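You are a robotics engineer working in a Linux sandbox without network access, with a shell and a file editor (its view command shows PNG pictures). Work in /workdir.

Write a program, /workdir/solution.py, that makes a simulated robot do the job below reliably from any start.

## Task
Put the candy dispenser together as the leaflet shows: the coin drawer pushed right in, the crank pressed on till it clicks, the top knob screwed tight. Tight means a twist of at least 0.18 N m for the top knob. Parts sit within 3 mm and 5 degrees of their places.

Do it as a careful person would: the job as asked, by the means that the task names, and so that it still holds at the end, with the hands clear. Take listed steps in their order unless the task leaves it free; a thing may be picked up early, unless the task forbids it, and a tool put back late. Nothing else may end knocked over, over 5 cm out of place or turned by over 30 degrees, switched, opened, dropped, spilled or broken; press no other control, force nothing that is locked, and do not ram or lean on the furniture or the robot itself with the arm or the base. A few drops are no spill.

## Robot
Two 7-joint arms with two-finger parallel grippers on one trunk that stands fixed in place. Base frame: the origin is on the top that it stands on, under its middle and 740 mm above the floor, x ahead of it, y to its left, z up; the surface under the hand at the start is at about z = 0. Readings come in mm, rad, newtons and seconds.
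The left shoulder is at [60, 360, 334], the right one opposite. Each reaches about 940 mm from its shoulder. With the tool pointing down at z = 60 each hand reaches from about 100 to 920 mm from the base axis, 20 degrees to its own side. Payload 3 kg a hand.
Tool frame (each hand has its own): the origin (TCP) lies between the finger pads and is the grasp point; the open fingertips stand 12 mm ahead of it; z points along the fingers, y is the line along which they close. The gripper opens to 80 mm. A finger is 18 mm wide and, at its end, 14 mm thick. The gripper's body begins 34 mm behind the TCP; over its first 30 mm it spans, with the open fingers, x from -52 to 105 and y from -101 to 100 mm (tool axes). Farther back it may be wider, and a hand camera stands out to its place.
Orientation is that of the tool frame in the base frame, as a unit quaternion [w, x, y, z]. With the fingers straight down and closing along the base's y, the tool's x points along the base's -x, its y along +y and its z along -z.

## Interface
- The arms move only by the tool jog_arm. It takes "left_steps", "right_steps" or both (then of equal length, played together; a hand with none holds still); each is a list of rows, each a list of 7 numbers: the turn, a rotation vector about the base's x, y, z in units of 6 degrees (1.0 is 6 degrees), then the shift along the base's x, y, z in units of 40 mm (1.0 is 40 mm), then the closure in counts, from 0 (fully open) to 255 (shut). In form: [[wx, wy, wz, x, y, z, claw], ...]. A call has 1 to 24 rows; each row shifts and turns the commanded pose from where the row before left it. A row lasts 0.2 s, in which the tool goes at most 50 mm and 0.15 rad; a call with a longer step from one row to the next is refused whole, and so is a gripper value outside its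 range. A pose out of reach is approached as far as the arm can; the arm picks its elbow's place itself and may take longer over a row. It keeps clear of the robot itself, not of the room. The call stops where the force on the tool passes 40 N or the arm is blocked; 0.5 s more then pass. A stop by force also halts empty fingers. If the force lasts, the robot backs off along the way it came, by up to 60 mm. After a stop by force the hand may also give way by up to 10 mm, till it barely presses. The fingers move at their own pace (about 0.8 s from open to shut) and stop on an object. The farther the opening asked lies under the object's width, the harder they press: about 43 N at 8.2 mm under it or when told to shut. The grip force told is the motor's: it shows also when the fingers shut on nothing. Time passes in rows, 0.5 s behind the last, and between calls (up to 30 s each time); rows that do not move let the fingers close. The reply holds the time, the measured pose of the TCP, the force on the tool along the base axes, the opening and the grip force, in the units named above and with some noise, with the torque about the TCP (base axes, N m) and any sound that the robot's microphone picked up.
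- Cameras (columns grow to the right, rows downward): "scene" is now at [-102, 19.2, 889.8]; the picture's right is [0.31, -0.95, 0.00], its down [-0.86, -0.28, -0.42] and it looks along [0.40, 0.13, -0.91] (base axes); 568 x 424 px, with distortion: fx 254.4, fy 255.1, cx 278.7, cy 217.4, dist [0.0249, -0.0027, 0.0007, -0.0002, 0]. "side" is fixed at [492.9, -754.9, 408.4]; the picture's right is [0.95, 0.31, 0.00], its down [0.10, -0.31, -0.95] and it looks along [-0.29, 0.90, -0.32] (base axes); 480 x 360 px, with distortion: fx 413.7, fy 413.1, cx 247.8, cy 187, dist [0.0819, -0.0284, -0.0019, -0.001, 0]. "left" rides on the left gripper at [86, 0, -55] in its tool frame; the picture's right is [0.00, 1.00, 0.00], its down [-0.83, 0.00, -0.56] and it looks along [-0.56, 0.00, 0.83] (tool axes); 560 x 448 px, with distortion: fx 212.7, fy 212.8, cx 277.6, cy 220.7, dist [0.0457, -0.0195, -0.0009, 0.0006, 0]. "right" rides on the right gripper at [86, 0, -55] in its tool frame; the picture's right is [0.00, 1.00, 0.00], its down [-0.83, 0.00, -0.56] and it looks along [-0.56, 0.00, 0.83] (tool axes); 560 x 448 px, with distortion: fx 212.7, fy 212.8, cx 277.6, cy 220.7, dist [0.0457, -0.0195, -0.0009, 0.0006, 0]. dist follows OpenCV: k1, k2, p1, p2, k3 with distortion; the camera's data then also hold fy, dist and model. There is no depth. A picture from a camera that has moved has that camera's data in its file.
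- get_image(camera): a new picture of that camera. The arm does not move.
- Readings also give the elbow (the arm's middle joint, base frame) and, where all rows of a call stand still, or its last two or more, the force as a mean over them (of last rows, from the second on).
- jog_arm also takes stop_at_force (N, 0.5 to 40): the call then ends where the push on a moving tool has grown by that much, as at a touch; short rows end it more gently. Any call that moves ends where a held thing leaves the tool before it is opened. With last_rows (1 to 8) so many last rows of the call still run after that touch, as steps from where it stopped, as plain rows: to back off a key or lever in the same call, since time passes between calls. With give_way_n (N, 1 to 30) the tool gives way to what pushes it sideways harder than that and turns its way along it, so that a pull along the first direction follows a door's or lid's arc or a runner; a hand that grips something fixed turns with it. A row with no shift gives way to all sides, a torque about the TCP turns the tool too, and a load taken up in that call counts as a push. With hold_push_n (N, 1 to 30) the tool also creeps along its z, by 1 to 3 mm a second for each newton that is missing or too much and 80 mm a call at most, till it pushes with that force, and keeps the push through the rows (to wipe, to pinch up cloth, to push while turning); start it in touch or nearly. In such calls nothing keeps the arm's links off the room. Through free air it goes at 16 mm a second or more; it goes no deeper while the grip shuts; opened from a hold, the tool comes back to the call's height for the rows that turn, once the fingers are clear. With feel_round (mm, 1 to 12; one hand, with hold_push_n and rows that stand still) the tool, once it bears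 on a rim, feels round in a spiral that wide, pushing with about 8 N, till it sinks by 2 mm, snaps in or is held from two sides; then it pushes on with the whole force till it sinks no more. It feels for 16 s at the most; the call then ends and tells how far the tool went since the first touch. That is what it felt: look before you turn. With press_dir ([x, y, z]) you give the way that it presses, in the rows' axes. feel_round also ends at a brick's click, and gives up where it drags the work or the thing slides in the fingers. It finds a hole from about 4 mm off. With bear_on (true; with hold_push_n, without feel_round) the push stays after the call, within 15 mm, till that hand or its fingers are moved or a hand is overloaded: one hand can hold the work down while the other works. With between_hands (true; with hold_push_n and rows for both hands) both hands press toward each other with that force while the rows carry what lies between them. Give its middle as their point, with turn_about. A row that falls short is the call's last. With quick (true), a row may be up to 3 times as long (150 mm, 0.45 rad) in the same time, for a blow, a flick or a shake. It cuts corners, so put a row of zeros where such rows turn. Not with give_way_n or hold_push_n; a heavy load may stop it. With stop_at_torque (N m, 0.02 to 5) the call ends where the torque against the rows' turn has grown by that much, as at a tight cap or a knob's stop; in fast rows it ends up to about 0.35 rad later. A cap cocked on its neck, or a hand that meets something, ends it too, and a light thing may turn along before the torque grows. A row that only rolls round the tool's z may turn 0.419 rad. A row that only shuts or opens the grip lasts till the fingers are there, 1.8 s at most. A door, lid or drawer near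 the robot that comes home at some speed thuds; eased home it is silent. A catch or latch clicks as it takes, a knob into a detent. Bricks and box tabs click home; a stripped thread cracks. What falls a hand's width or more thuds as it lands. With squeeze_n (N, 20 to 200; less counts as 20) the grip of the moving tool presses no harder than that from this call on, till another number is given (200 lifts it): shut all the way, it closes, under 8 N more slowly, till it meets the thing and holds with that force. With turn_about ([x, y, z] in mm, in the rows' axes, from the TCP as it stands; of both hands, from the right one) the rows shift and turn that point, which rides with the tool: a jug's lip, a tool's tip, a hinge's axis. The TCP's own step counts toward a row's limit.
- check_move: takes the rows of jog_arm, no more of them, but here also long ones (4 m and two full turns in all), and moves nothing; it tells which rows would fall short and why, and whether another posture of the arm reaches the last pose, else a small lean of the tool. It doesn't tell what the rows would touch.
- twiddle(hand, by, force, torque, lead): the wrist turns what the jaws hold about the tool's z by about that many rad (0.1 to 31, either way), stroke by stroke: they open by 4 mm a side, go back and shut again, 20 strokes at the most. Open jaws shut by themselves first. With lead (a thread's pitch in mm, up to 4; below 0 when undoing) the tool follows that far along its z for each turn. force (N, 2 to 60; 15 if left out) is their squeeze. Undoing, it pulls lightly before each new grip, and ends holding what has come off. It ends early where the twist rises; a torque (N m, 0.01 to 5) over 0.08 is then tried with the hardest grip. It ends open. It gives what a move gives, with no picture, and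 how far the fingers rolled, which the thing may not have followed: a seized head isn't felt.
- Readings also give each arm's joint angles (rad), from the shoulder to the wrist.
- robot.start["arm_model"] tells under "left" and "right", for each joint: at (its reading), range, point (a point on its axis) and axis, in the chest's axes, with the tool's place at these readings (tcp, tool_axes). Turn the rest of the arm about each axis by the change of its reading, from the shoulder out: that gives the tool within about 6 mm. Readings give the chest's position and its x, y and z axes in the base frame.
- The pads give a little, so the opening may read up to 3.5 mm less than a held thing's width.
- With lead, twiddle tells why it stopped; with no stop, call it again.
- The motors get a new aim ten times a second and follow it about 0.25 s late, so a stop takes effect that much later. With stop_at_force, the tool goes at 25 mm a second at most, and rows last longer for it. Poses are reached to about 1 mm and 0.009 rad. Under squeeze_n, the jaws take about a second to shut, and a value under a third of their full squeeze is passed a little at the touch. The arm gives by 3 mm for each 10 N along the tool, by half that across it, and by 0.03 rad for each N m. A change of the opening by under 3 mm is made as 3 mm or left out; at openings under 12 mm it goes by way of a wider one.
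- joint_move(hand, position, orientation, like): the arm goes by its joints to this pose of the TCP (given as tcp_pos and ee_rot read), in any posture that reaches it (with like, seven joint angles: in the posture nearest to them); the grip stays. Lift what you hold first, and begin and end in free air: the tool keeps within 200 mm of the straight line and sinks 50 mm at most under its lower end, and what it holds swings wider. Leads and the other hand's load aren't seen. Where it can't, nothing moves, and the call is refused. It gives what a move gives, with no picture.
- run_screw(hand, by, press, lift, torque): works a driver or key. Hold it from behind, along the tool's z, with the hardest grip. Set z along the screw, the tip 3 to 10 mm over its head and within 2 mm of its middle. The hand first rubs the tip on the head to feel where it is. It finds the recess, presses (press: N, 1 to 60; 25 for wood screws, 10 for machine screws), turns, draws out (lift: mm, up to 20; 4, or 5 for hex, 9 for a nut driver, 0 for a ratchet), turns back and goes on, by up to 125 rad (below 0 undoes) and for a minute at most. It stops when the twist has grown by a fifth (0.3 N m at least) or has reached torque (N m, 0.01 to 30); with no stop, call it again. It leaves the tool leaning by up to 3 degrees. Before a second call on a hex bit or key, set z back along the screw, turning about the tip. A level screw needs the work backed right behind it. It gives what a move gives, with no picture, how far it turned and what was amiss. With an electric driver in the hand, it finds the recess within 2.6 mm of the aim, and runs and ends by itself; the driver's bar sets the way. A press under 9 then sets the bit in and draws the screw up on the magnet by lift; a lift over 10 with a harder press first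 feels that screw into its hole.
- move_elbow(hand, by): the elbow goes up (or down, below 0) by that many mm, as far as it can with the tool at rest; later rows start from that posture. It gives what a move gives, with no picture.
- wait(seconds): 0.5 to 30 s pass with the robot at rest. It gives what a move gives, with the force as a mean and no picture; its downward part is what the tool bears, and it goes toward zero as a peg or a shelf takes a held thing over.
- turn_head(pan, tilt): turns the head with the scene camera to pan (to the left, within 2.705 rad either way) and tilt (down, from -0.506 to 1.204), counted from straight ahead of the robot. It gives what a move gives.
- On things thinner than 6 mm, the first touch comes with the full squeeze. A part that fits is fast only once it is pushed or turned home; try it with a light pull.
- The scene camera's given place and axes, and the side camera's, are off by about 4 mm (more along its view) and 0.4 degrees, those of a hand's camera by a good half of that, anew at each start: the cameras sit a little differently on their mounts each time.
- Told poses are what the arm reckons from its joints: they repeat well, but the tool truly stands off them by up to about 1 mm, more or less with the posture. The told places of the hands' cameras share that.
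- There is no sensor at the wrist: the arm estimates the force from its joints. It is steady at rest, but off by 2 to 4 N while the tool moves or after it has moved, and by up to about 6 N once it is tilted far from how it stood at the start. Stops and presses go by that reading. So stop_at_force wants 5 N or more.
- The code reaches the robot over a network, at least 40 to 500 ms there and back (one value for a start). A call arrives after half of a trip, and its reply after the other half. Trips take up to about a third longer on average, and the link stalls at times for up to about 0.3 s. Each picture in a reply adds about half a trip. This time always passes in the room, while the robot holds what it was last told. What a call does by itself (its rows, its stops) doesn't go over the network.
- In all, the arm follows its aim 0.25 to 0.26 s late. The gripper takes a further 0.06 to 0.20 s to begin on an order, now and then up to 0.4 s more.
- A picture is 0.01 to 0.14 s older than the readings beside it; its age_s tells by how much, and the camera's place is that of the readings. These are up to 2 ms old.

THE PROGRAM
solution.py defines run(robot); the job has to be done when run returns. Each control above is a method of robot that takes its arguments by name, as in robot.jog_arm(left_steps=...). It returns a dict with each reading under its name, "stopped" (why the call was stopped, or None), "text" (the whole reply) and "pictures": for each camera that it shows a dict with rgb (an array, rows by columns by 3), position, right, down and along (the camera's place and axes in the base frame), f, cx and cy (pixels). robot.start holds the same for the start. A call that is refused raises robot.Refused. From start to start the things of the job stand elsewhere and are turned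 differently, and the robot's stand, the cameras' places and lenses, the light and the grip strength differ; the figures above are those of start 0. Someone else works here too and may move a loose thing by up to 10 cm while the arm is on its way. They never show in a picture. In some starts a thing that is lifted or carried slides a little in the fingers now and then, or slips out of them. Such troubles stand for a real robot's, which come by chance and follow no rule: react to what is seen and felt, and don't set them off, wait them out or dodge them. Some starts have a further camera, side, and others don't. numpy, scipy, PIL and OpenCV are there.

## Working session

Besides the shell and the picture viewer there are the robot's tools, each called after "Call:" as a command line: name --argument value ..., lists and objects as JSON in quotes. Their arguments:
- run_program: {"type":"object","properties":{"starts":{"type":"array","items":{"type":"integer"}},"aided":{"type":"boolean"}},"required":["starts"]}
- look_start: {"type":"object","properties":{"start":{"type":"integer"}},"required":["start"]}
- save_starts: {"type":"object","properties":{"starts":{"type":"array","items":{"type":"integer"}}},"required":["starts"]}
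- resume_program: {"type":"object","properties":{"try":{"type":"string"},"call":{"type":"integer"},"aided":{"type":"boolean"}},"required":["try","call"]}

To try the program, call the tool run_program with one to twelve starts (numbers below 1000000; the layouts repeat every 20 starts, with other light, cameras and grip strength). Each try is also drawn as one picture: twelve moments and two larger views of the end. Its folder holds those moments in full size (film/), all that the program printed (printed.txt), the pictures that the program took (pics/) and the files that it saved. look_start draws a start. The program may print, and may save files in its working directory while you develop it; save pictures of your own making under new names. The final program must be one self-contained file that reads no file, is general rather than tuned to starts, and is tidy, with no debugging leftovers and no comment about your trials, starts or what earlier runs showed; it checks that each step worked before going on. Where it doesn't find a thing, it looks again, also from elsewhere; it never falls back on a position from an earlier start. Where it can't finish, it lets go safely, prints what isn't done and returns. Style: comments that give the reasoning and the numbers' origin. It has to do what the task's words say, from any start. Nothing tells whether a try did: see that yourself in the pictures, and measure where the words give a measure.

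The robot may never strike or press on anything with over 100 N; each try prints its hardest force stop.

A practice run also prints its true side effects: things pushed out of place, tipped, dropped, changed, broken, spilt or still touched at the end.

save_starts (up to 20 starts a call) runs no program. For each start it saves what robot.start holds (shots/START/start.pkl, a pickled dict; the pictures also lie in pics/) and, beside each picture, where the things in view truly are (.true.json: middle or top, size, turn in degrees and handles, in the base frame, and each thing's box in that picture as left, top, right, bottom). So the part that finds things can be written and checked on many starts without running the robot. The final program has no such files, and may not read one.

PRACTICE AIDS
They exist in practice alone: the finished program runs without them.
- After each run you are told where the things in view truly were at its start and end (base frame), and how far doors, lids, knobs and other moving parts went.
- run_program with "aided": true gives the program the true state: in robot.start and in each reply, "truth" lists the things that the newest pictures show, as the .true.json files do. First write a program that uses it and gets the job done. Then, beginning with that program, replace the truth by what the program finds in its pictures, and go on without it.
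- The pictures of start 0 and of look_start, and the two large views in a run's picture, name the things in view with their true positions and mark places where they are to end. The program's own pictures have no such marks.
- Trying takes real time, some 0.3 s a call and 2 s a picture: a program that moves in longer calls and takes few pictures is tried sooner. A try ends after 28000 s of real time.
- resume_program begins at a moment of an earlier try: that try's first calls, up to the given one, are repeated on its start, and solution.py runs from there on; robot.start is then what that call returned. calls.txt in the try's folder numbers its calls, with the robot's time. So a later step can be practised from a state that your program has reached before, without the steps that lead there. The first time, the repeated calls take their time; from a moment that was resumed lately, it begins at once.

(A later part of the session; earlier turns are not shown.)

```bash
cd /workdir && cat src/50_rig.py src/75_plans.py src/77_station.py
```

```text
class Rig:
    """The robot, and what it knows of the table."""

    def __init__(self, robot):
        self.robot, self.reply = robot, robot.start
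        self.arms = [Arm(self, hand) for hand in HANDS]
        self.fixed = robot_blocks([arm.chain for arm in self.arms])
        self.shunned = shunned_balls([arm.chain for arm in self.arms])
        self.table = None   # the corners of its top
        self.places = {}    # the poses of the base, the leaflet and the loose parts
        self.built = []     # the parts that have been put on the base
        self.missing = {}   # things that must be found anew, should a step fail, and where to look first
        self.ruled_out = []   # the places at which a close look did not show what is being sought
        self.sounds = ""
        self.setbacks = 0   # in the present step
        self.random = np.random.default_rng(0)

    def call(self, name, **arguments):
        self.reply = getattr(self.robot, name)(**arguments)
        self.sounds += " ".join(line for line in self.reply["text"].splitlines() if line.startswith("heard"))
        for arm in self.arms:
            told = f"{arm.name} hand): the held thing left" in self.reply["text"]
            if arm.holds and (told or arm.gap < arm.width / 2):
                self.missing[arm.holds], arm.holds = arm.tool[:3, 3], None
                raise Trouble("it slipped out of the fingers")

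    def clicked(self):
        return "snap" in self.sounds or "click" in self.sounds

    def picture(self, camera):
        return self.robot.get_image(camera=camera)["pictures"][camera]

    def on_table(self, points, margin):
        return depth_within(self.table, points) > margin

    def base_blocks(self, frame):
        blocks = [block(frame, (48, 48), 9, 100), block(frame, radius=54, top=135), block(frame, radius=7, top=270),
                  block(frame, (12, 30), 2, 95, (74, 0))]   # the drawer's handle and the crank
        if "globe" in self.built:
            blocks += [block(frame, radius=62, top=205), block(frame, radius=47, top=245),
                       block(frame, radius=15, top=285)]
        return blocks

    def blocks_of(self, name):
        frame = self.places[name]
        if name == "base":
            return self.base_blocks(frame)
        if name == "leaflet":   # 420 x 193 x 265 mm; its face leans back from its front edge
            steps = (0, 16, 32, 53, 106, 159, 212, 265)
            return [block(frame, (210, 96.5 - 0.264 * low), 0, high, (0, 0.264 * low))
                    for low, high in zip(steps, steps[1:])]
        balls = load_balls(name, frame)
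        middle = (balls[:, :2].min(0) + balls[:, :2].max(0)) / 2
        radius = (np.linalg.norm(balls[:, :2] - middle, axis=1) + balls[:, 3]).max()
        return [block(pose([*middle, 0.0]), radius=radius, top=(balls[:, 2] + balls[:, 3]).max())]

    def blocks(self, near=()):
        """What stands on the table, but for the things in `near`. Tall things not yet found may be anywhere."""
        rows = [row for name in self.places if name not in near for row in self.blocks_of(name)]
        if "base" not in self.places or "leaflet" not in self.places:
            rows.append(block(pose([430.0, 0.0, 0.0]), (290, 750), 0, 270))
        return rows

    def plans(self, ways, arms=None, **options):
        """Plans for either arm, the best first. The other arm is taken to get out of the way as far as it can."""
        found = []
        for arm in arms or self.arms:
            shoulder = arm.other.chain.points[1]
            for plan in arm.plans(ways, other=(shoulder[None], np.array([75.0])), **options):
                centres, radii = arm.balls(plan.path)
                near = np.linalg.norm(centres - shoulder, axis=1) < radii + 230.0
                room = arm.other.room_from(arm.other.parkings, centres[near], radii[near]).max() if near.any() else 99.0
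                plan.cost += max(45.0 - room, 0.0) ** 2 / 200.0
                found += [plan] * bool(room > 17.0)
        return sorted(found, key=lambda plan: plan.cost)

    def make_room(self, arm, path):
        """Get the other arm out of the way of these postures; tells whether it is."""
        other, swept = arm.other, arm.balls(path)
        if other.room_from(other.joints[None], *swept)[0] < 60.0 and other.aloft:
            rooms = other.room_from(other.parkings, *swept)
            for k in np.argsort(5 * np.abs(other.parkings - other.joints).max(1) - np.minimum(rooms, 60.0))[:3]:
                if rooms[k] > 15.0 and other.travel(other.parkings[k]):
                    break
        return other.room_from(other.joints[None], *swept)[0] > 15.0

    def bring(self, arm, goal):
        """Bring an arm to a posture, if need be after the other has made room for its swing."""
        swing = arm.joints + np.linspace(0.0, 1.0, 12)[:, None] * (goal - arm.joints)
        return arm.travel(goal) or (self.make_room(arm, swing) and arm.travel(goal))

    def begin(self, plans):
        """Bring an arm to the beginning of the best of the plans that can be carried out.

        After a setback the choice is shaken up, so that the same thing is not tried over and over.
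        """
        plans = sorted(plans, key=lambda plan: plan.cost + 0.7 * self.setbacks * self.random.random())
        for plan in itertools.islice((plan for plan in plans if not plan.arm.is_barred(plan.path)), 10):
            arm = plan.arm
            if self.make_room(arm, plan.path) and self.bring(arm, plan.path[0]) and arm.can_follow(plan.way):
                return plan
            log("barred", plan.arm.name, plan.way[-1][:3, 3], plan.path[0], dump=plan)  #DBG
            arm.barred.append(plan.path[-1])
        raise Trouble("no arm can get there")

    def park(self, arm):
        return any(arm.travel(arm.parkings[k]) for k in np.argsort(np.abs(arm.parkings - arm.joints).max(1))[:3])


# ---------------------------------------------------------------------------
# Choosing the arm, the grip and, where need be, a better place for a part
# ---------------------------------------------------------------------------

def grouped(grips):
    """The grips that come with the same opening, so that they can be planned together."""
    return [[grip for grip in grips if grip.opening == opening] for opening in {grip.opening for grip in grips}]


def pick_plans(rig, name, frame, grips, arms=None, sunk=0.0):
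    """Plans that come down on the part at `frame`, the best first. Each tells its grip.

    To lay a part down, the fingers may be `sunk` mm too low: it then drops by that much.
    """
    twins = [pose()] if name == "crank" else PARTS[name].twins
    if name in THREADED and is_overturned(name, frame):   # a grip on the rim is as good anywhere
        twins = spins(24)
    found = []
    for group in grouped(grips):
        offers = [(way, grip) for grip in group for twin in twins
                  for way in pick_ways(name, frame @ twin, inverse(grip.tool))
                  if finger_height(way[-1], grip.opening) > -sunk]
        for plan in rig.plans([way for way, _ in offers], arms, gap=group[0].opening, load=NO_LOAD,
                              blocks=rig.blocks((name,))):
            plan.grip = offers[plan.index][1]
            plan.cost += plan.grip.cost + max(-finger_height(plan.way[-1], plan.grip.opening), 0.0)
            found.append(plan)
    return sorted(found, key=lambda plan: plan.cost)


def grasping_plans(rig, name, enough=0.0):
    """Plans that get hold of the part in any way. Further leans are tried till one costs less than `enough`."""
    frame, found = rig.places[name], []
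    for leans in ((0,), (-27, -14, 15, 30, 42, 51), (-32, -21, -7, 7, 22, 36, 46)):
        found += pick_plans(rig, name, frame, fetching_grips(name, frame, leans))
        if found and min(plan.cost for plan in found) < (enough if len(leans) == 1 else 4.0):
            break
    return sorted(found, key=lambda plan: plan.cost)


def holding_plans(rig, work, base):
    """Plans for the other arm to take the rod while the arm of `work` is on the last stretch of its way."""
    worker = work.arm.balls(work.path[-3:])
    ways = [[overhead(tool @ pose(-60.0 * UP)), tool @ pose(-60.0 * UP), tool]
            for tool in rod_tools(base, (-25, 0, 30))]
    return work.arm.other.plans(ways, ROD_OPENING, NO_LOAD, rig.blocks(("base", "crank")), worker,
                                rig.base_blocks(base))


def seat_plans(rig, name, base, held, width, arms=None):
    """Plans that bring the part, held at `held`, to its seat. Each tells how the part is turned there."""
    twins = PARTS[name].twins
    found = rig.plans([seat_way(name, base, twin, held) for twin in twins], arms, gap=width + 16.0,
                      load=load_balls(name, held), blocks=rig.blocks((name, "base")), tall=rig.base_blocks(base))
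    for plan in found:
        plan.twin = twins[plan.index]
    if name == "crank":
        found = [plan for arm in rig.arms for plan in [plan for plan in found if plan.arm is arm][:3]]
        for plan in found:
            plan.cost += min((hold.cost for hold in holding_plans(rig, plan, base)), default=math.inf)
        found = sorted((plan for plan in found if plan.cost < math.inf), key=lambda plan: plan.cost)
    return found


def seating_costs(rig, name, frame, base):
    """What it costs to seat the part, for each pair of an arm and a grip that can do it."""
    costs = {}
    for grip in seating_grips(name, frame):
        for plan in seat_plans(rig, name, base, inverse(grip.tool), grip.width)[::-1]:
            costs[plan.arm, grip] = plan.cost
    return costs


def direct_plans(rig, name, frame, costs):
    """Plans that pick the part up at `frame` such that it can be seated without a change of grip."""
    found = []
    for arm in rig.arms:
        for plan in pick_plans(rig, name, frame, [grip for user, grip in costs if user is arm], [arm]):
            plan.cost += costs[arm, plan.grip]
            found.append(plan)
    return sorted(found, key=lambda plan: plan.cost)


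def forecourt(base):
    """The room that the hand and the wrist need before the base's front."""
    return block(base, (150, 150), 0, 30.0, (210, 0))


def free_spots(rig, name, near, base, reserved=()):
    """Places with room round them, within easy reach, not far off and well within the table's edge, the best first."""
    spots = np.array([(x, y, 0.0) for x in range(170, 620, 30) for y in range(-540, 541, 30)])
    spots = spots[rig.on_table(spots, 90.0)]
    blocks = rig.blocks((name,)) + rig.fixed + list(reserved) + [forecourt(base)] * ("crank" not in rig.built)
    size = np.max(np.linalg.norm(PARTS[name].balls[:, :2], axis=1) + PARTS[name].balls[:, 3])
    for_part = room_left(spots[:, None] + 5 * UP, np.array([size]), blocks)
    for_hand = room_left(spots[:, None] + 90 * UP, np.zeros(1), blocks, enough=190.0)
    reach = np.min([np.linalg.norm((spots - arm.chain.points[1])[:, :2], axis=1) for arm in rig.arms], 0)
    merit = (np.minimum(for_part, 50.0) + 0.6 * np.minimum(for_hand, 190.0) - 0.5 * np.maximum(400.0 - reach, 0.0)
             + 0.3 * np.minimum(depth_within(rig.table, spots), 220.0)
             - 0.08 * np.linalg.norm(spots[:, :2] - near[:2], axis=1))
    chosen = []
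    for k in np.argsort(-merit):
        if for_part[k] > 18.0 and all(np.linalg.norm(spots[k] - spot) > 65.0 for spot in chosen):
            chosen.append(spots[k])
    return chosen[:14]


def turns_on_table(name, frame, spot):
    """The poses in which the part can be laid down at that spot: as it lies now but turned, or else more upright.

    The hand can turn a thing by some 80 degrees between two places on the table. So the globe and the knob go from
    their tops to their sides first; and the small parts, let go 4 mm up and leaning a little, settle by themselves.
    A flat part can be turned further and stood on its edge: from under 77 degrees, it falls on its underside.
    """
    headings = np.arange(6) * 60 * DEG
    if not is_askew(name, frame):
        return [shifted(twin @ resting(frame), spot) for twin in spins(12 if name in ("drawer", "crank") else 1)]
    if is_overturned(name, frame):
        rise = (14.0 if name in DISCS else 4.0) * UP   # what the hand needs to clear the table
        return [shifted(grounded(name, spot, spin(heading) @ turn(-71 * DEG * ASIDE)), rise) for heading in headings]
    if name == "globe":
        return [pose(spot)] + [tipped_globe(spot, heading, tilt * DEG) for heading in headings for tilt in (63, 84)]
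    if name == "knob":
        slant = turn((105 if tilt_of(frame) > 135 * DEG else 18) * DEG * ASIDE)
        return ([shifted(grounded(name, spot, spin(heading) @ slant), 4.0 * UP) for heading in headings]
                + [shifted(twin @ resting(frame), spot) for twin in spins(4)])
    if name == "crank":
        rest = shifted(PATTERNS[name][0].rest, 4.0 * UP)
        return [pose(spot, spin(heading)) @ rest @ twin for heading in headings for twin in PARTS[name].twins]
    return turns_on_table(name, pose(), spot)


def fetch_plans(rig, name, base, reserved):
    """Plans that pick the part up to lay it where a direct plan works, or at least better. Each tells that pose."""
    frame, picks, askew = rig.places[name], {}, is_askew(name, rig.places[name])
    costs = seating_costs(rig, name, PATTERNS[name][0].rest if askew else frame, base)
    for plan in grasping_plans(rig, name) if costs or askew else []:
        picks.setdefault((plan.arm, plan.grip), plan)
    picks = [plan for arm in rig.arms
             for plan in [plan for plan in picks.values() if plan.arm is arm][:12 if askew else 4]]
    found = []
    for tried, spot in enumerate(free_spots(rig, name, frame[:3, 3], base, reserved) if picks else []):
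        for goal in turns_on_table(name, frame, spot):
            if name == "globe" and is_askew(name, goal):   # from there it has yet to be stood up by its neck
                onward = [6.0 + tilt_of(goal) + plan.cost
                          for plan in pick_plans(rig, name, goal, round_grips(name, (42,)))]
            elif is_askew(name, goal) or not costs:   # it is only being righted, or brought to where it can be
                onward = [6.0 * (askew and lie_alike(name, goal, frame))]
            else:
                onward = [plan.cost for plan in direct_plans(rig, name, goal, costs)]
            for pick in picks if onward else []:
                for plan in pick_plans(rig, name, goal, [pick.grip], [pick.arm], 4.0)[:1]:
                    option = Plan(pick.arm, pick.index, pick.way, pick.path, pick.cost + plan.cost + onward[0])
                    option.grip, option.goal = pick.grip, goal
                    found.append(option)
        enough = min(pick.cost for pick in picks) + 1.0 + 0.7 * tried
        if found and (tried > 4 or min(plan.cost for plan in found) < enough):
            break
    return sorted(found, key=lambda plan: plan.cost)


# ---------------------------------------------------------------------------
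# Where the base is worked on
# ---------------------------------------------------------------------------

BASE_RADIUS = 80.0   # to its corners
BASE_LIFT = 8.0      # it is carried so low that a slip does no harm


class Station:
    """A pose for the base, and the parts that must be moved out of the way first."""

    def __init__(self, frame, hindering, cost):
        self.frame, self.hindering, self.cost = frame, hindering, cost

    def reserved(self, rig):
        """The room that the base needs there and on its way."""
        way = [between(rig.places["base"], self.frame, share) for share in np.linspace(0.0, 1.0, 8)]
        return [block(frame, radius=BASE_RADIUS + 10.0, top=30.0) for frame in way] + rig.base_blocks(self.frame)


def picking_cost(rig, name):
    """What it costs to get hold of the part at all. Mostly an upright hand will do."""
    return min((plan.cost for plan in grasping_plans(rig, name, enough=1.5)), default=math.inf)


def working_cost(rig, base, hindering=()):
    """How awkward the work is with the base at that pose; infinite if some of it cannot be done."""
    present, cost = rig.places, 0.0
    rig.places = {name: frame for name, frame in present.items() if name not in hindering} | {"base": base}
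    try:
        # The gasket goes deepest down the rod and the globe is the bulkiest: where they can be seated, all can.
        for name in ("drawer", "crank", "gasket", "globe"):
            if name in present and cost < math.inf:
                cost += min(seating_costs(rig, name, present[name], base).values(), default=math.inf)
        for name, frame in rig.places.items():
            if name in PARTS and apart(frame, base)[0] < 230.0 and cost < math.inf:
                cost += 0.3 * picking_cost(rig, name)
    finally:
        rig.places = present
    return cost


def stations(rig):
    """Stations at which a hand can get before the base's front, the most promising first."""
    present = rig.places["base"][:3, 3]
    spots = np.array([present] + [(x, y, 0.0) for x in range(210, 600, 25) for y in range(-500, 501, 25)])
    spots = spots[rig.on_table(spots, 130.0) & (np.linalg.norm(spots - present, axis=1) < 420.0)]
    ways = present + np.linspace(0.0, 1.0, 16)[:, None] * (spots[:, None] - present)
    frames = np.array([[shifted(twin, spot) for twin in spins(24)] for spot in spots])
    held = inverse(seating_grips("drawer", None)[0].tool)
    tools, load = frames @ route("drawer")[1] @ inverse(held), load_balls("drawer", held)

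    def in_the_way(blocks, of_hand=True):
        room = room_left(ways[:, :, None], np.array([BASE_RADIUS]), blocks)
        # The base may stand close to a thing where it is, so long as it moves away from it.
        blocked = (room < np.minimum(room[:, :1] - 1.0, 10.0)).any(1) | (room[:, -1] < 15.0)
        return blocked[:, None] | (of_hand & (rig.arms[0].hand_room(tools, 32.0, load, blocks) < 8.0))

    fixed = rig.blocks(("base", *PARTS))
    costs = np.where(in_the_way(fixed + rig.fixed) | ~rig.on_table(tools[..., :3, 3], 20.0), math.inf,
                     np.linalg.norm(spots - present, axis=1)[:, None] / 200.0)
    hinders = {name: in_the_way(rig.blocks_of(name), name != "drawer") for name in rig.places if name in PARTS}
    for name, hindered in hinders.items():   # the globe is best left alone: it is bulky, and rolls
        costs[hindered] += (6.0 if name == "globe" else 2.0) + 0.3 * picking_cost(rig, name)
    order = [k for k in zip(*np.unravel_index(np.argsort(costs, None), costs.shape)) if costs[k] < math.inf]
    found = {}
    for first in range(0, len(order), 300):
        batch = order[first:first + 300]
        if len(found) > 60 and costs[batch[0]] > sorted(found.values())[30]:
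            break
        for plan in rig.plans([[tools[k]] for k in batch], gap=32.0, load=load, blocks=fixed):
            found.setdefault(batch[plan.index], costs[batch[plan.index]] + 3.0 * plan.cost)
    return [Station(frames[k], [name for name in hinders if hinders[name][k]], costs[k])
            for k in sorted(found, key=found.get)]


def carrying_plans(rig, goal):
    """Plans that take the base by its rod and set it down at `goal`."""
    present, ways = rig.places["base"], []
    for tool in rod_tools(present, (0,)):
        end = goal @ inverse(present) @ tool
        ways.append([overhead(tool), tool, shifted(tool, BASE_LIFT * UP), shifted(end, BASE_LIFT * UP),
                     end, overhead(end)])
    return rig.plans(ways, gap=ROD_OPENING, load=NO_LOAD, blocks=rig.blocks(("base",)))


def best_station(rig, content):
    """The best station; None if the work costs less than `content` where the base is, or nothing is better."""
    least, best, tried = working_cost(rig, rig.places["base"]), None, []
    log("here", least)  #DBG
    for station in stations(rig) if least > content else []:
        if any(np.all(np.less(apart(station.frame, other), (40.0, 0.3))) for other in tried):
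            continue
        tried.append(station.frame)
        plans = carrying_plans(rig, station.frame)
        cost = station.cost + plans[0].cost + working_cost(rig, station.frame, station.hindering) if plans else math.inf
        log("station", station.frame[:2, 3], round(bearing(station.frame[:3, 0]) / DEG), station.hindering, round(station.cost, 1), round(cost, 1))  #DBG
        if cost + 1.0 < least:
            least, best = cost + 1.0, station
        if least < 5.0 + 0.6 * len(tried):
            break
    if least == math.inf:
        raise Trouble("there is no place for the base at which the hands can work")
    return best
```

```bash
cd /workdir && cat src/80_steps.py src/90_run.py src/70_grips.py
```

```text
# ---------------------------------------------------------------------------
# Taking a part, laying it down, and moving the base
# ---------------------------------------------------------------------------

def measure_held(arm, view):
    """Where the part sits in the hand. Between flat pads it can slide along them and turn about their line."""
    edges, held, to_part = PARTS[arm.holds].raised_edges, arm.held, inverse(arm.held)

    def shape(eye, up):
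        return edges(carry(to_part, eye), to_part[:3, :3] @ up).placed(held)

    spread = [1.5, 0.3, 1.5, 0.01, 0.03, 0.01]
    found = fit([view], shape, view.tool, spread, reach=(4, 2.5, 1.5, 1.5))
    starts = [(x, 0.0, z, 0.0, 0.0, 0.0) for x, z in ((4, 0), (-4, 0), (0, 4), (0, -3), (0, 8))]
    starts += [(0.0, 0.0, 0.0, 0.0, swing, 0.0) for swing in (0.15, -0.15, 0.35, -0.35)]
    slid = max((fit([view], shape, nudged(view.tool, np.array(start)), 3 * np.array(spread)) for start in starts),
               key=lambda other: other.support)
    log("in hand", arm.holds, arm.gap, *[(round(f.support, 2), f.count, (inverse(view.tool) @ f.frame)[:3, 3], turn_vector((inverse(view.tool) @ f.frame)[:3, :3]) / DEG) for f in (found, slid)], at=(arm.holds, view.tool @ held))  #DBG
    if slid.support > found.support + (0.3 if arm.holds == "crank" else 0.15):   # its chrome shows few true edges
        found = slid
    frame = found.frame @ held
    if arm.holds in DISCS:   # a round hub can also roll between them
        frame = fit([view], edges, frame, [0.3, 0.3, 0.3, 0.0, 0.0, 0.2], reach=(9, 6, 4, 2.5, 1.5, 1.5)).frame
    return inverse(view.tool) @ frame


def check_grip(arm, view):
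    """Follow a small slide of the part in the fingers; after a large one, its way must be planned anew."""
    held, arm.held = arm.held, measure_held(arm, view)
    if any(np.greater(apart(held, arm.held), (6.0, 0.1))):
        raise Trouble("it slid in the fingers")


def come_down(arm, tool, back=UP):
    """Go on to a pose against the way `back`, the last stretch by feel; gives how far short of it something was met."""
    arm.advance(shifted(tool, 26.0 * unit(back)), pace=1.5 * SLOW, rest=1)
    arm.way_back.insert(0, arm.tool)
    short = arm.creep(tool, force=8.0, pace=2.5)
    if not short and not arm.holds and apart(arm.tool, tool)[0] > 0.7:
        arm.settle(tool)
    return short


def shut_on(rig, arm, name, grip, tool):
    """Shut the jaws on a part for which `tool` is the exact pose.

    They line it up between them, so the hand's small error counts only along the pads.
    """
    error = inverse(arm.tool) @ tool
    arm.held = pose(error[:3, 3] * [1.0, 0.0, 1.0], turn(turn_vector(error[:3, :3]) * ASIDE)) @ inverse(grip.tool)
    if not arm.seize(name, grip.width):
        arm.grip(grip.opening)   # as they came, so that nothing stays wedged between them
        raise Trouble("the jaws did not shut on it")
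    del rig.places[name], rig.missing[name]


def look_closely(rig, arm, name):
    """The part's pose as seen from just before the grip. One that lies askew has just been measured from all round."""
    if is_askew(name, rig.places[name]):
        return rig.places[name]
    view = arm.look()
    found = measure_lying(name, [view], rig.places[name])
    log("lying", name, found.support, found.count, at=(name, found.frame))  #DBG
    # Dark edges in shadow show badly, so the pattern has a say too; but it cannot tell whether the globe stands.
    if found.support < 0.35 and (name == "globe" and not rig.setbacks or not check_place(rig, view, name)):
        raise Trouble("it is not where it was")
    return found.frame


def take(rig, name, plans):
    """Pick the part up by the best of the plans, after a close look. Gives that plan."""
    rig.missing[name] = middle_of(name, rig.places[name])
    plan = rig.begin(plans)
    arm, (top, above, hover, tool) = plan.arm, plan.way
    log("take", name, arm.name, "lean", round(math.asin(tool[2, 0]) / DEG), "cost", plan.cost)  #DBG
    arm.set_gap(plan.grip.opening)
    arm.follow(top, rest=2)
    check_place(rig, arm.look(), name)
    arm.advance(above)
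    arm.advance(hover, rest=2)
    frame = look_closely(rig, arm, name)
    back, tool = (hover - tool)[:3, 3], frame @ inverse(rig.places[name]) @ tool
    rig.places[name] = arm.came_from = frame
    if come_down(arm, tool, back) > 1.0:
        raise Trouble("a finger met something on the way down")
    shut_on(rig, arm, name, plan.grip, tool)
    arm.back_off()
    return plan


def lay_down(rig, arm, goals):
    """Lay what the hand holds on the table, at the first of these poses that it can get to."""
    name, grip = arm.holds, Grip(inverse(arm.held), min(arm.gap + 20.0, 80.0), arm.gap)
    offers = (pick_plans(rig, name, goal, [grip], [arm], 10.0) for goal in goals)
    _, above, hover, tool = rig.begin(next(filter(None, offers), [])).way
    arm.advance(above)
    arm.advance(hover)
    rolls = is_askew(name, arm.came_from)   # so it must not be dragged, and has to be found anew
    if come_down(arm, shifted(tool, 0.5 * UP), UP if rolls else (hover - tool)[:3, 3]) > 14.0:
        raise Trouble("something lies where it was to be laid down")
    rig.places[name] = tool @ arm.held
    log("laid", name, round(tilt_of(rig.places[name]) / DEG), "lean", round(math.asin(tool[2, 0]) / DEG), "short", apart(arm.tool, tool)[0], at=(name, rig.places[name]))  #DBG
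    if rolls:
        rig.missing[name] = middle_of(name, rig.places.pop(name))
        del arm.way_back[0]   # the way out leads along the fingers
    arm.release()
    arm.back_off()


def put_back(rig, arm):
    """Lay what the hand holds where it came from, or else on any free spot."""
    name, frame = arm.holds, arm.came_from
    spots = free_spots(rig, name, frame[:3, 3], rig.places["base"])
    goals = [goal for spot in spots for goal in turns_on_table(name, frame, spot)]
    lay_down(rig, arm, [frame] * (rig.setbacks < 3 and not is_askew(name, frame)) + goals)


def move_part(rig, name, base, reserved=()):
    """Lay the part where it can be picked up with a grip that seats it. Neighbours that hem it in go first."""
    frame = rig.places[name]
    distances = {other: apart(rig.places[other], frame)[0] for other in rig.places if other in PARTS and other != name}
    neighbours = sorted((other for other in distances if distances[other] < 200.0), key=distances.get)
    plans = fetch_plans(rig, name, base, reserved)
    while neighbours and not plans:
        other = neighbours.pop(0)
        aside = fetch_plans(rig, other, base, [*reserved, block(frame, radius=150.0, top=30.0)])
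        if aside:
            plan = take(rig, other, aside)
            lay_down(rig, plan.arm, [plan.goal])
            plans = fetch_plans(rig, name, base, reserved)
    plan = take(rig, name, plans)
    lay_down(rig, plan.arm, [plan.goal])


def pick_up(rig, name):
    """Take the part with a grip that can seat it. Gives the arm."""
    for _ in range(3):
        costs = seating_costs(rig, name, rig.places[name], rig.places["base"])
        plans = direct_plans(rig, name, rig.places[name], costs)
        if plans:
            return take(rig, name, plans).arm
        if costs:
            move_part(rig, name, rig.places["base"])
        else:
            place_base(rig)
    raise Trouble("no grip on it would bring it to its seat")


def carry_base(rig, goal):
    """Take the base by its rod and set it down at `goal`."""
    plan = rig.begin(carrying_plans(rig, goal))
    arm, (top, tool, lifted, arrived, end, _), planned = plan.arm, plan.way, rig.places["base"]
    arm.set_gap(ROD_OPENING)
    arm.follow(top, rest=2)
    shift = (measure_base(rig, [arm.look()]) - planned)[:3, 3]
    rig.missing["base"] = planned[:3, 3]
    come_down(arm, shifted(tool, shift))
    if not arm.seize("base", 6.0):
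        raise Trouble("the jaws did not shut on the base's rod")
    arm.way_back, rig.missing["base"] = [], goal[:3, 3]
    arm.settle(shifted(lifted, shift), pace=SLOW / 2)   # the arm gives under its weight
    arm.follow(arrived, pace=1.5 * SLOW, rest=1)
    arm.follow(end, pace=CREEP)
    rig.places["base"] = goal
    arm.release()
    arm.back_off()
    find_again(rig, "base")   # it may have turned in the grip


def place_base(rig):
    """See that the base stands where the hands can get at its front and over its rod."""
    for content in (5.0, 9.0, 14.0):
        station = best_station(rig, content)
        if station is None:
            return
        for name in station.hindering:
            move_part(rig, name, station.frame, station.reserved(rig))
        if any(np.greater(apart(station.frame, rig.places["base"]), (10.0, 0.1))):
            carry_base(rig, station.frame)


# ---------------------------------------------------------------------------
# The job
# ---------------------------------------------------------------------------

TRIES = 12   # for each step


def put_on(rig, name):
    if name not in rig.built:
        arm = next((arm for arm in rig.arms if arm.holds == name), None) or pick_up(rig, name)
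        {"drawer": insert_drawer, "crank": press_crank}.get(name, stack)(rig, arm)


def recover(rig):
    """After a setback: get the hands clear, and find what may have moved."""
    for arm in rig.arms:
        if not arm.holds and arm.claw == 255.0:
            arm.release()
    clear_out(rig)
    for arm in rig.arms:
        # A part gets a second chance in the same grip; then it is taken anew.
        if arm.holds and (rig.setbacks % 2 == 0 or "base" in rig.missing):
            put_back(rig, arm)
    for name in sorted(rig.missing):
        over_rod = name in LET_GO and math.dist(rig.missing[name][:2], rig.places["base"][:2, 3]) < 66.0
        if not (over_rod and regain(rig, name)):
            find_again(rig, name)
    for _ in range(6):   # a part on its top takes several grips to right, and the globe tends to roll back
        for name in [name for name in rig.places if is_askew(name, rig.places[name])][:1]:
            move_part(rig, name, rig.places["base"])
            for laid in sorted(rig.missing):
                find_again(rig, laid)


def give_up(rig):
    """Leave the hands empty and clear, as far as that can still be done."""
    for rig.setbacks in range(TRIES):
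        try:
            clear_out(rig)
            for arm in rig.arms:
                if arm.holds:
                    put_back(rig, arm)
            return
        except (Trouble, rig.robot.Refused):
            continue


def persist(rig, step):
    """Do a step, if need be in several tries."""
    rig.ruled_out = []
    for arm in rig.arms:
        arm.barred = []
    for rig.setbacks in range(TRIES):
        try:
            if rig.setbacks:
                recover(rig)
            return step(rig)
        except (Trouble, rig.robot.Refused) as trouble:
            log("SETBACK", trouble, dump=1)  #DBG
            reason = trouble
    raise Trouble(reason)


def run(robot):
    rig = Rig(robot)
    steps = [("looking over the table", survey), ("placing the base", place_base)]
    for name, part in PARTS.items():
        steps.append((f"putting on the {part.title}", lambda rig, name=name: put_on(rig, name)))
        if name == "drawer":
            steps.append(("pushing the drawer home", push_drawer))
        if name in DISCS:
            steps.append((f"lining up the {part.title}", lambda rig, name=name: line_up(rig, name)))
    steps.append(("tightening the knob", tighten_knob))
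    try:
        while steps:
            log("STEP", steps[0][0])  #DBG
            persist(rig, steps[0][1])
            del steps[0]
        print("The candy dispenser is put together.")
    except Trouble as trouble:
        print(f"Not done: {', '.join(title for title, _ in steps)}. It failed because {trouble}.")
        give_up(rig)
    log("END")  #DBG


# ---------------------------------------------------------------------------
# How each part is held, and the way that it takes to its seat
# ---------------------------------------------------------------------------

HOVER = 65.0   # mm over a grip from which the hand's camera has the whole part in view
ROD_OPENING = 44.0
THREADED = ("wheel", "guard", "dome", "knob")   # these have a hub, whose bore leaves the rod 0.3 mm a side
LEANS = (-33 * DEG, 53 * DEG)   # beyond these, the camera or the hand's back meets the table
NECK_OUT_OF_REACH = 100 * DEG   # the tilt from which the globe overhangs its neck


class Grip:
    """The tool's pose in the part's frame, the opening to come with, and the width between the pads."""

    def __init__(self, tool, opening, width, cost=0.0):
        self.tool, self.opening, self.width, self.cost = tool, opening, width, cost


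def over(point, floor, heading, lean):
    """A tool pose above `point` whose fingers' lowest corner (9 x 12.3 mm from the TCP) is at height `floor`."""
    return tool_pose([*point, floor + 12.3 * math.cos(lean) + 9.0 * abs(math.sin(lean))], heading, lean)


def crank_grips(frame):
    """Across the ends of its bar, so that the pads line it up. The leans are those that it has on the pin."""
    grips, middle = [], carry(frame, 21.3 * AHEAD)
    for twin in PARTS["crank"].twins:
        for lean in (33, 41, 60):
            tool = frame @ twin @ tool_pose([0.0, 0.0, 0.0], math.pi, lean * DEG)
            if tool[2, 2] < 0.0 and LEANS[0] < math.asin(tool[2, 0]) < LEANS[1]:
                tool = over(middle[:2], max(middle[2] - 11.0, 1.2), bearing(tool[:3, 0]), math.asin(tool[2, 0]))
                grips.append(Grip(inverse(frame) @ tool, 70.0, 46.0))
    return grips


def round_grips(name, leans):
    """Rings are taken by their wall: they are wider than the jaws open, and the gasket would squash."""
    radius, floor, opening, width = {
        "wheel": (0.0, 10.5, 50.0, 22.0), "guard": (0.0, 4.0, 50.0, 22.0), "gasket": (44.5, 1.2, 32.0, 7.0),
        "globe": (0.0, 99.4, 80.0, 66.0), "ring": (37.6, 4.0, 30.0, 6.0), "dome": (0.0, 16.5, 56.0, 27.0),
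        "knob": (0.0, 8.0, 56.0, 27.0)}[name]
    headings = (-90, 90) if radius else range(0, 120, 15) if name in DISCS else (0,)
    # The globe's neck is only 6 mm high, and a leaning finger touches it with a corner.
    grips = [Grip(over((radius, 0.0), floor, heading * DEG, lean * DEG), opening, width,
                  abs(lean) / 12.0 * (name == "globe")) for heading in headings for lean in leans]
    if len(leans) > 1 and name in THREADED:
        # Close to an obstacle, a hub can be had with more lean, a little higher up, by the pads' lowest corners.
        grips += [Grip(over(-short * level(heading * DEG)[:2], max(floor, least), heading * DEG, lean * DEG),
                       opening, width, 1.5)
                  for heading in headings for lean, short, least in ((-38, 0.0, 12.5), (57, 5.0, 8.5))]
    return grips


def seating_grips(name, frame):
    """The grips with which the part, lying at `frame`, can be brought to its seat.

    The rod is longer than the fingers. With a lean of over 45 degrees it passes between the
    hand's body and its camera, so whatever has to go far down the rod is held that way.
    """
    if name == "drawer":
        return [Grip(over((19.0, 0.0), 1.8, math.pi, 45 * DEG), 44.0, 15.0)]
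    if name == "crank":
        return crank_grips(frame)
    return round_grips(name, (47,) if name in ("wheel", "guard", "gasket") else (0,))


def finger_height(tool, opening):
    """How high the lowest corner of the open fingers is."""
    return tool[2, 3] - np.abs(tool[2, :3]) @ [9.0, opening / 2 + 14.0, 12.3]


def pinches(frame, leans, point, axis, opening, width, cost):
    """Grips along `axis` on that point of a small part, raised as far as the fingers need to clear the table."""
    axis, grips = frame[:3, :3] @ axis, []
    if abs(axis[2]) < 0.3:   # the pads will line it up
        axis = unit(axis * [1.0, 1.0, 0.0])
    for side, lean in itertools.product((-1, 1), leans):
        down = unit(axis[2] * axis - UP)
        upright = np.column_stack([side * np.cross(axis, down), side * axis, down])
        tool = pose(carry(frame, point), upright @ turn(lean * DEG * ASIDE))
        rise = max(1.2 - finger_height(tool, opening), 3.0)
        if rise < 10.0 and abs(axis[2]) < 0.7:
            grips.append(Grip(inverse(frame) @ shifted(tool, rise * UP), opening, width, cost))
    return grips


def turning_grips(name):
    """Grips that can turn over a part that lies upside down, leaning as far as the table allows.

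    The drawer is taken by its handle and the dome by its 6 mm high lip. The discs are 1 mm narrower
    than the jaws open, and are pushed into line as the fingers come in aslant past their sides.
    """
    points, floor, opening, width = dict(
        drawer=([(17.0, 0.0)], -10.5, 44.0, 15.0), dome=([(0.0, -44.4), (0.0, 44.4)], -4.8, 24.0, 3.5),
    ).get(name, ([(3.0, 0.0)], -10.0, 80.0, 79.0))
    return [Grip(UPSIDE_DOWN @ over(point, floor, heading * DEG, lean * DEG), opening, width)
            for point in points for heading, lean in ((0, -35), (180, 58))]


def fetching_grips(name, frame, leans):
    """The grips that are good enough to move the part to another place on the table."""
    if is_overturned(name, frame):
        return turning_grips(name)
    if name == "drawer":   # by its handle, without leaning over its front plate; across its tray; or by its back wall
        holds = [((17.0, 0.0), 1.8, 0, 44.0, 15.0), ((-20.0, 0.0), 3.0, 0, 80.0, 58.0),
                 ((-53.0, 0.0), 6.0, 90, 24.0, 3.0)]
        return [Grip(over(point, floor, (heading + side) * DEG, lean * DEG), opening, width, cost=0.4 * k)
                for k, (point, floor, heading, opening, width) in enumerate(holds)
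                for side in (0, 180) for lean in leans if k > 0 or lean * math.cos(side * DEG) < 16]
    if name == "crank":    # by the ends of its bar, across one of them, or by its hub
        holds = [(21.3 * AHEAD, ASIDE, 70.0, 46.0, 0.0), (7.0 * AHEAD, UP, 36.0, 18.0, 0.8)]
        holds += [((21.3, side * 19.0, 0.0), axis, 34.0, 13.0, 0.4) for side in (-1, 1) for axis in (AHEAD, UP)]
        return [grip for hold in holds for grip in pinches(frame, leans, *hold)]
    if name == "knob" and is_askew(name, frame):
        # Across its head, to stand it up. It is nearly a ball, so any other way will do to get it out of a corner.
        axes = [frame[:3, :3].T @ spin(angle * DEG) @ frame[:3, 1] for angle in range(30, 180, 30)]
        return (pinches(frame, leans, 16.3 * UP, ASIDE, 50.0, 27.0, 0.0)
                + [grip for axis in axes for grip in pinches(frame, leans, 12.5 * UP, axis, 50.0, 28.0, 4.5)])
    if name == "globe" and is_askew(name, frame):
        # By its neck, which alone can stand it up, or by the 7 mm high wall of its foot.
        by_foot = [Grip(UPSIDE_DOWN @ over((38.3, 0.0), -6.0, side * 90 * DEG, lean * DEG),
                        26.0, 5.0, 6.0 + abs(lean) / 40.0) for side in (-1, 1) for lean in leans]
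        return by_foot + round_grips(name, leans) * (tilt_of(frame) < NECK_OUT_OF_REACH)
    return round_grips(name, leans)


def resting(frame):
    """The same height and tilt, but at the origin, with the y axis (which is level) along y."""
    return pose(frame[2, 3] * UP, spin(math.pi / 2 - bearing(frame[:3, 1])) @ frame[:3, :3])


# How high over its seat a part is let go: where the rod would reach the hand, or a finger the base.
LET_GO = {"wheel": 72.0, "guard": 56.0, "gasket": 2.5, "globe": 0.0, "ring": 3.0, "dome": 0.0, "knob": 0.0}


def route(name):
    """The part's poses in the base's frame, from where it waits while the base is measured to where it is let go."""
    seat = PARTS[name].seat
    if name == "drawer":   # it passes the crank's pin by 8 mm; the hand's back would meet the base on the last 22 mm
        return [shifted(seat, [76.0, 0.0, 35.0]), shifted(seat, [76.0, 0.0, -seat[2, 3]]),
                shifted(seat, 60.0 * AHEAD), shifted(seat, 22.0 * AHEAD)]
    if name == "crank":
        return [shifted(seat, 50.0 * AHEAD), shifted(seat, 16.0 * AHEAD), seat]
    return [shifted(seat, (ROD_TOP + 20.0 - seat[2, 3]) * UP), shifted(seat, LET_GO[name] * UP)]


def pick_ways(name, frame, held):
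    """Straight down to a grip or, for a leaning hand, also along its fingers, under what overhangs."""
    tool, load = frame @ inverse(held), load_balls(name, held)
    hover, back = shifted(tool, HOVER * UP), tool @ pose(-170.0 * UP)
    straight = [overhead(hover, load), overhead(hover, load), hover, tool]
    slanting = [overhead(back, load), back, tool @ pose(-HOVER * UP), tool]
    # On any other way, a finger would hook the globe by its opening, or catch a flat part by its edge.
    if is_askew(name, frame) and (name == "globe" or name in TURNED_OVER and tool[2, 2] > -0.85):
        return [slanting]
    # Between the robot's mast and its shoulders there is little room overhead, so the hand may also come in low.
    before = shifted(hover, [240.0 - hover[0, 3], 0.0, 40.0])
    from_ahead = [overhead(before, load), before, hover, tool]
    return [straight] + [slanting] * bool(tool[2, 2] > -0.95) + [from_ahead] * bool(hover[0, 3] < 130.0)


def lookouts(tool, base):
    """Two poses beside `tool` from which the camera sees the rod past the load, from ways 90 degrees apart."""
    camera = tool @ MOUNT
    ahead = level(bearing(camera[:3, 2]))
    shift = (base[:3, 3] - camera[:3, 3]) * [1.0, 1.0, 0.0] - 50.0 * ahead
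    return [shifted(tool, shift + side * 52.0 * np.cross(UP, ahead)) for side in (-1, 1)]


def rod_tools(base, leans):
    """Tool poses on the rod. At this height its end stays 12 mm short of the hand's body."""
    return [tool_pose(carry(base, 246.0 * UP), heading * DEG, lean * DEG)
            for heading in range(0, 360, 30) for lean in leans]


def pushing_tool(base, out):
    """The pose at which the shut fingertips touch the drawer's handle while it is `out` mm short of home."""
    return base @ shifted(PARTS["drawer"].seat, (22.6 + out) * AHEAD) @ seating_grips("drawer", None)[0].tool


def seat_way(name, base, twin, held):
    """The tool's way when it holds the part at `held` and sets it turned by `twin`."""
    tools = [base @ stop @ twin @ inverse(held) for stop in route(name)]
    load = load_balls(name, held)
    if name in ("drawer", "crank"):   # the drawer hides the base from above, unless it is tipped aside
        lookout = tools[0] @ pose(rotation=turn(-32 * DEG * ASIDE * (name == "drawer")))
        return [overhead(lookout, load), overhead(tools[0], load), *tools]
    tools = lookouts(tools[0], base) + tools
    return [overhead(tools[0], load), *tools]
```

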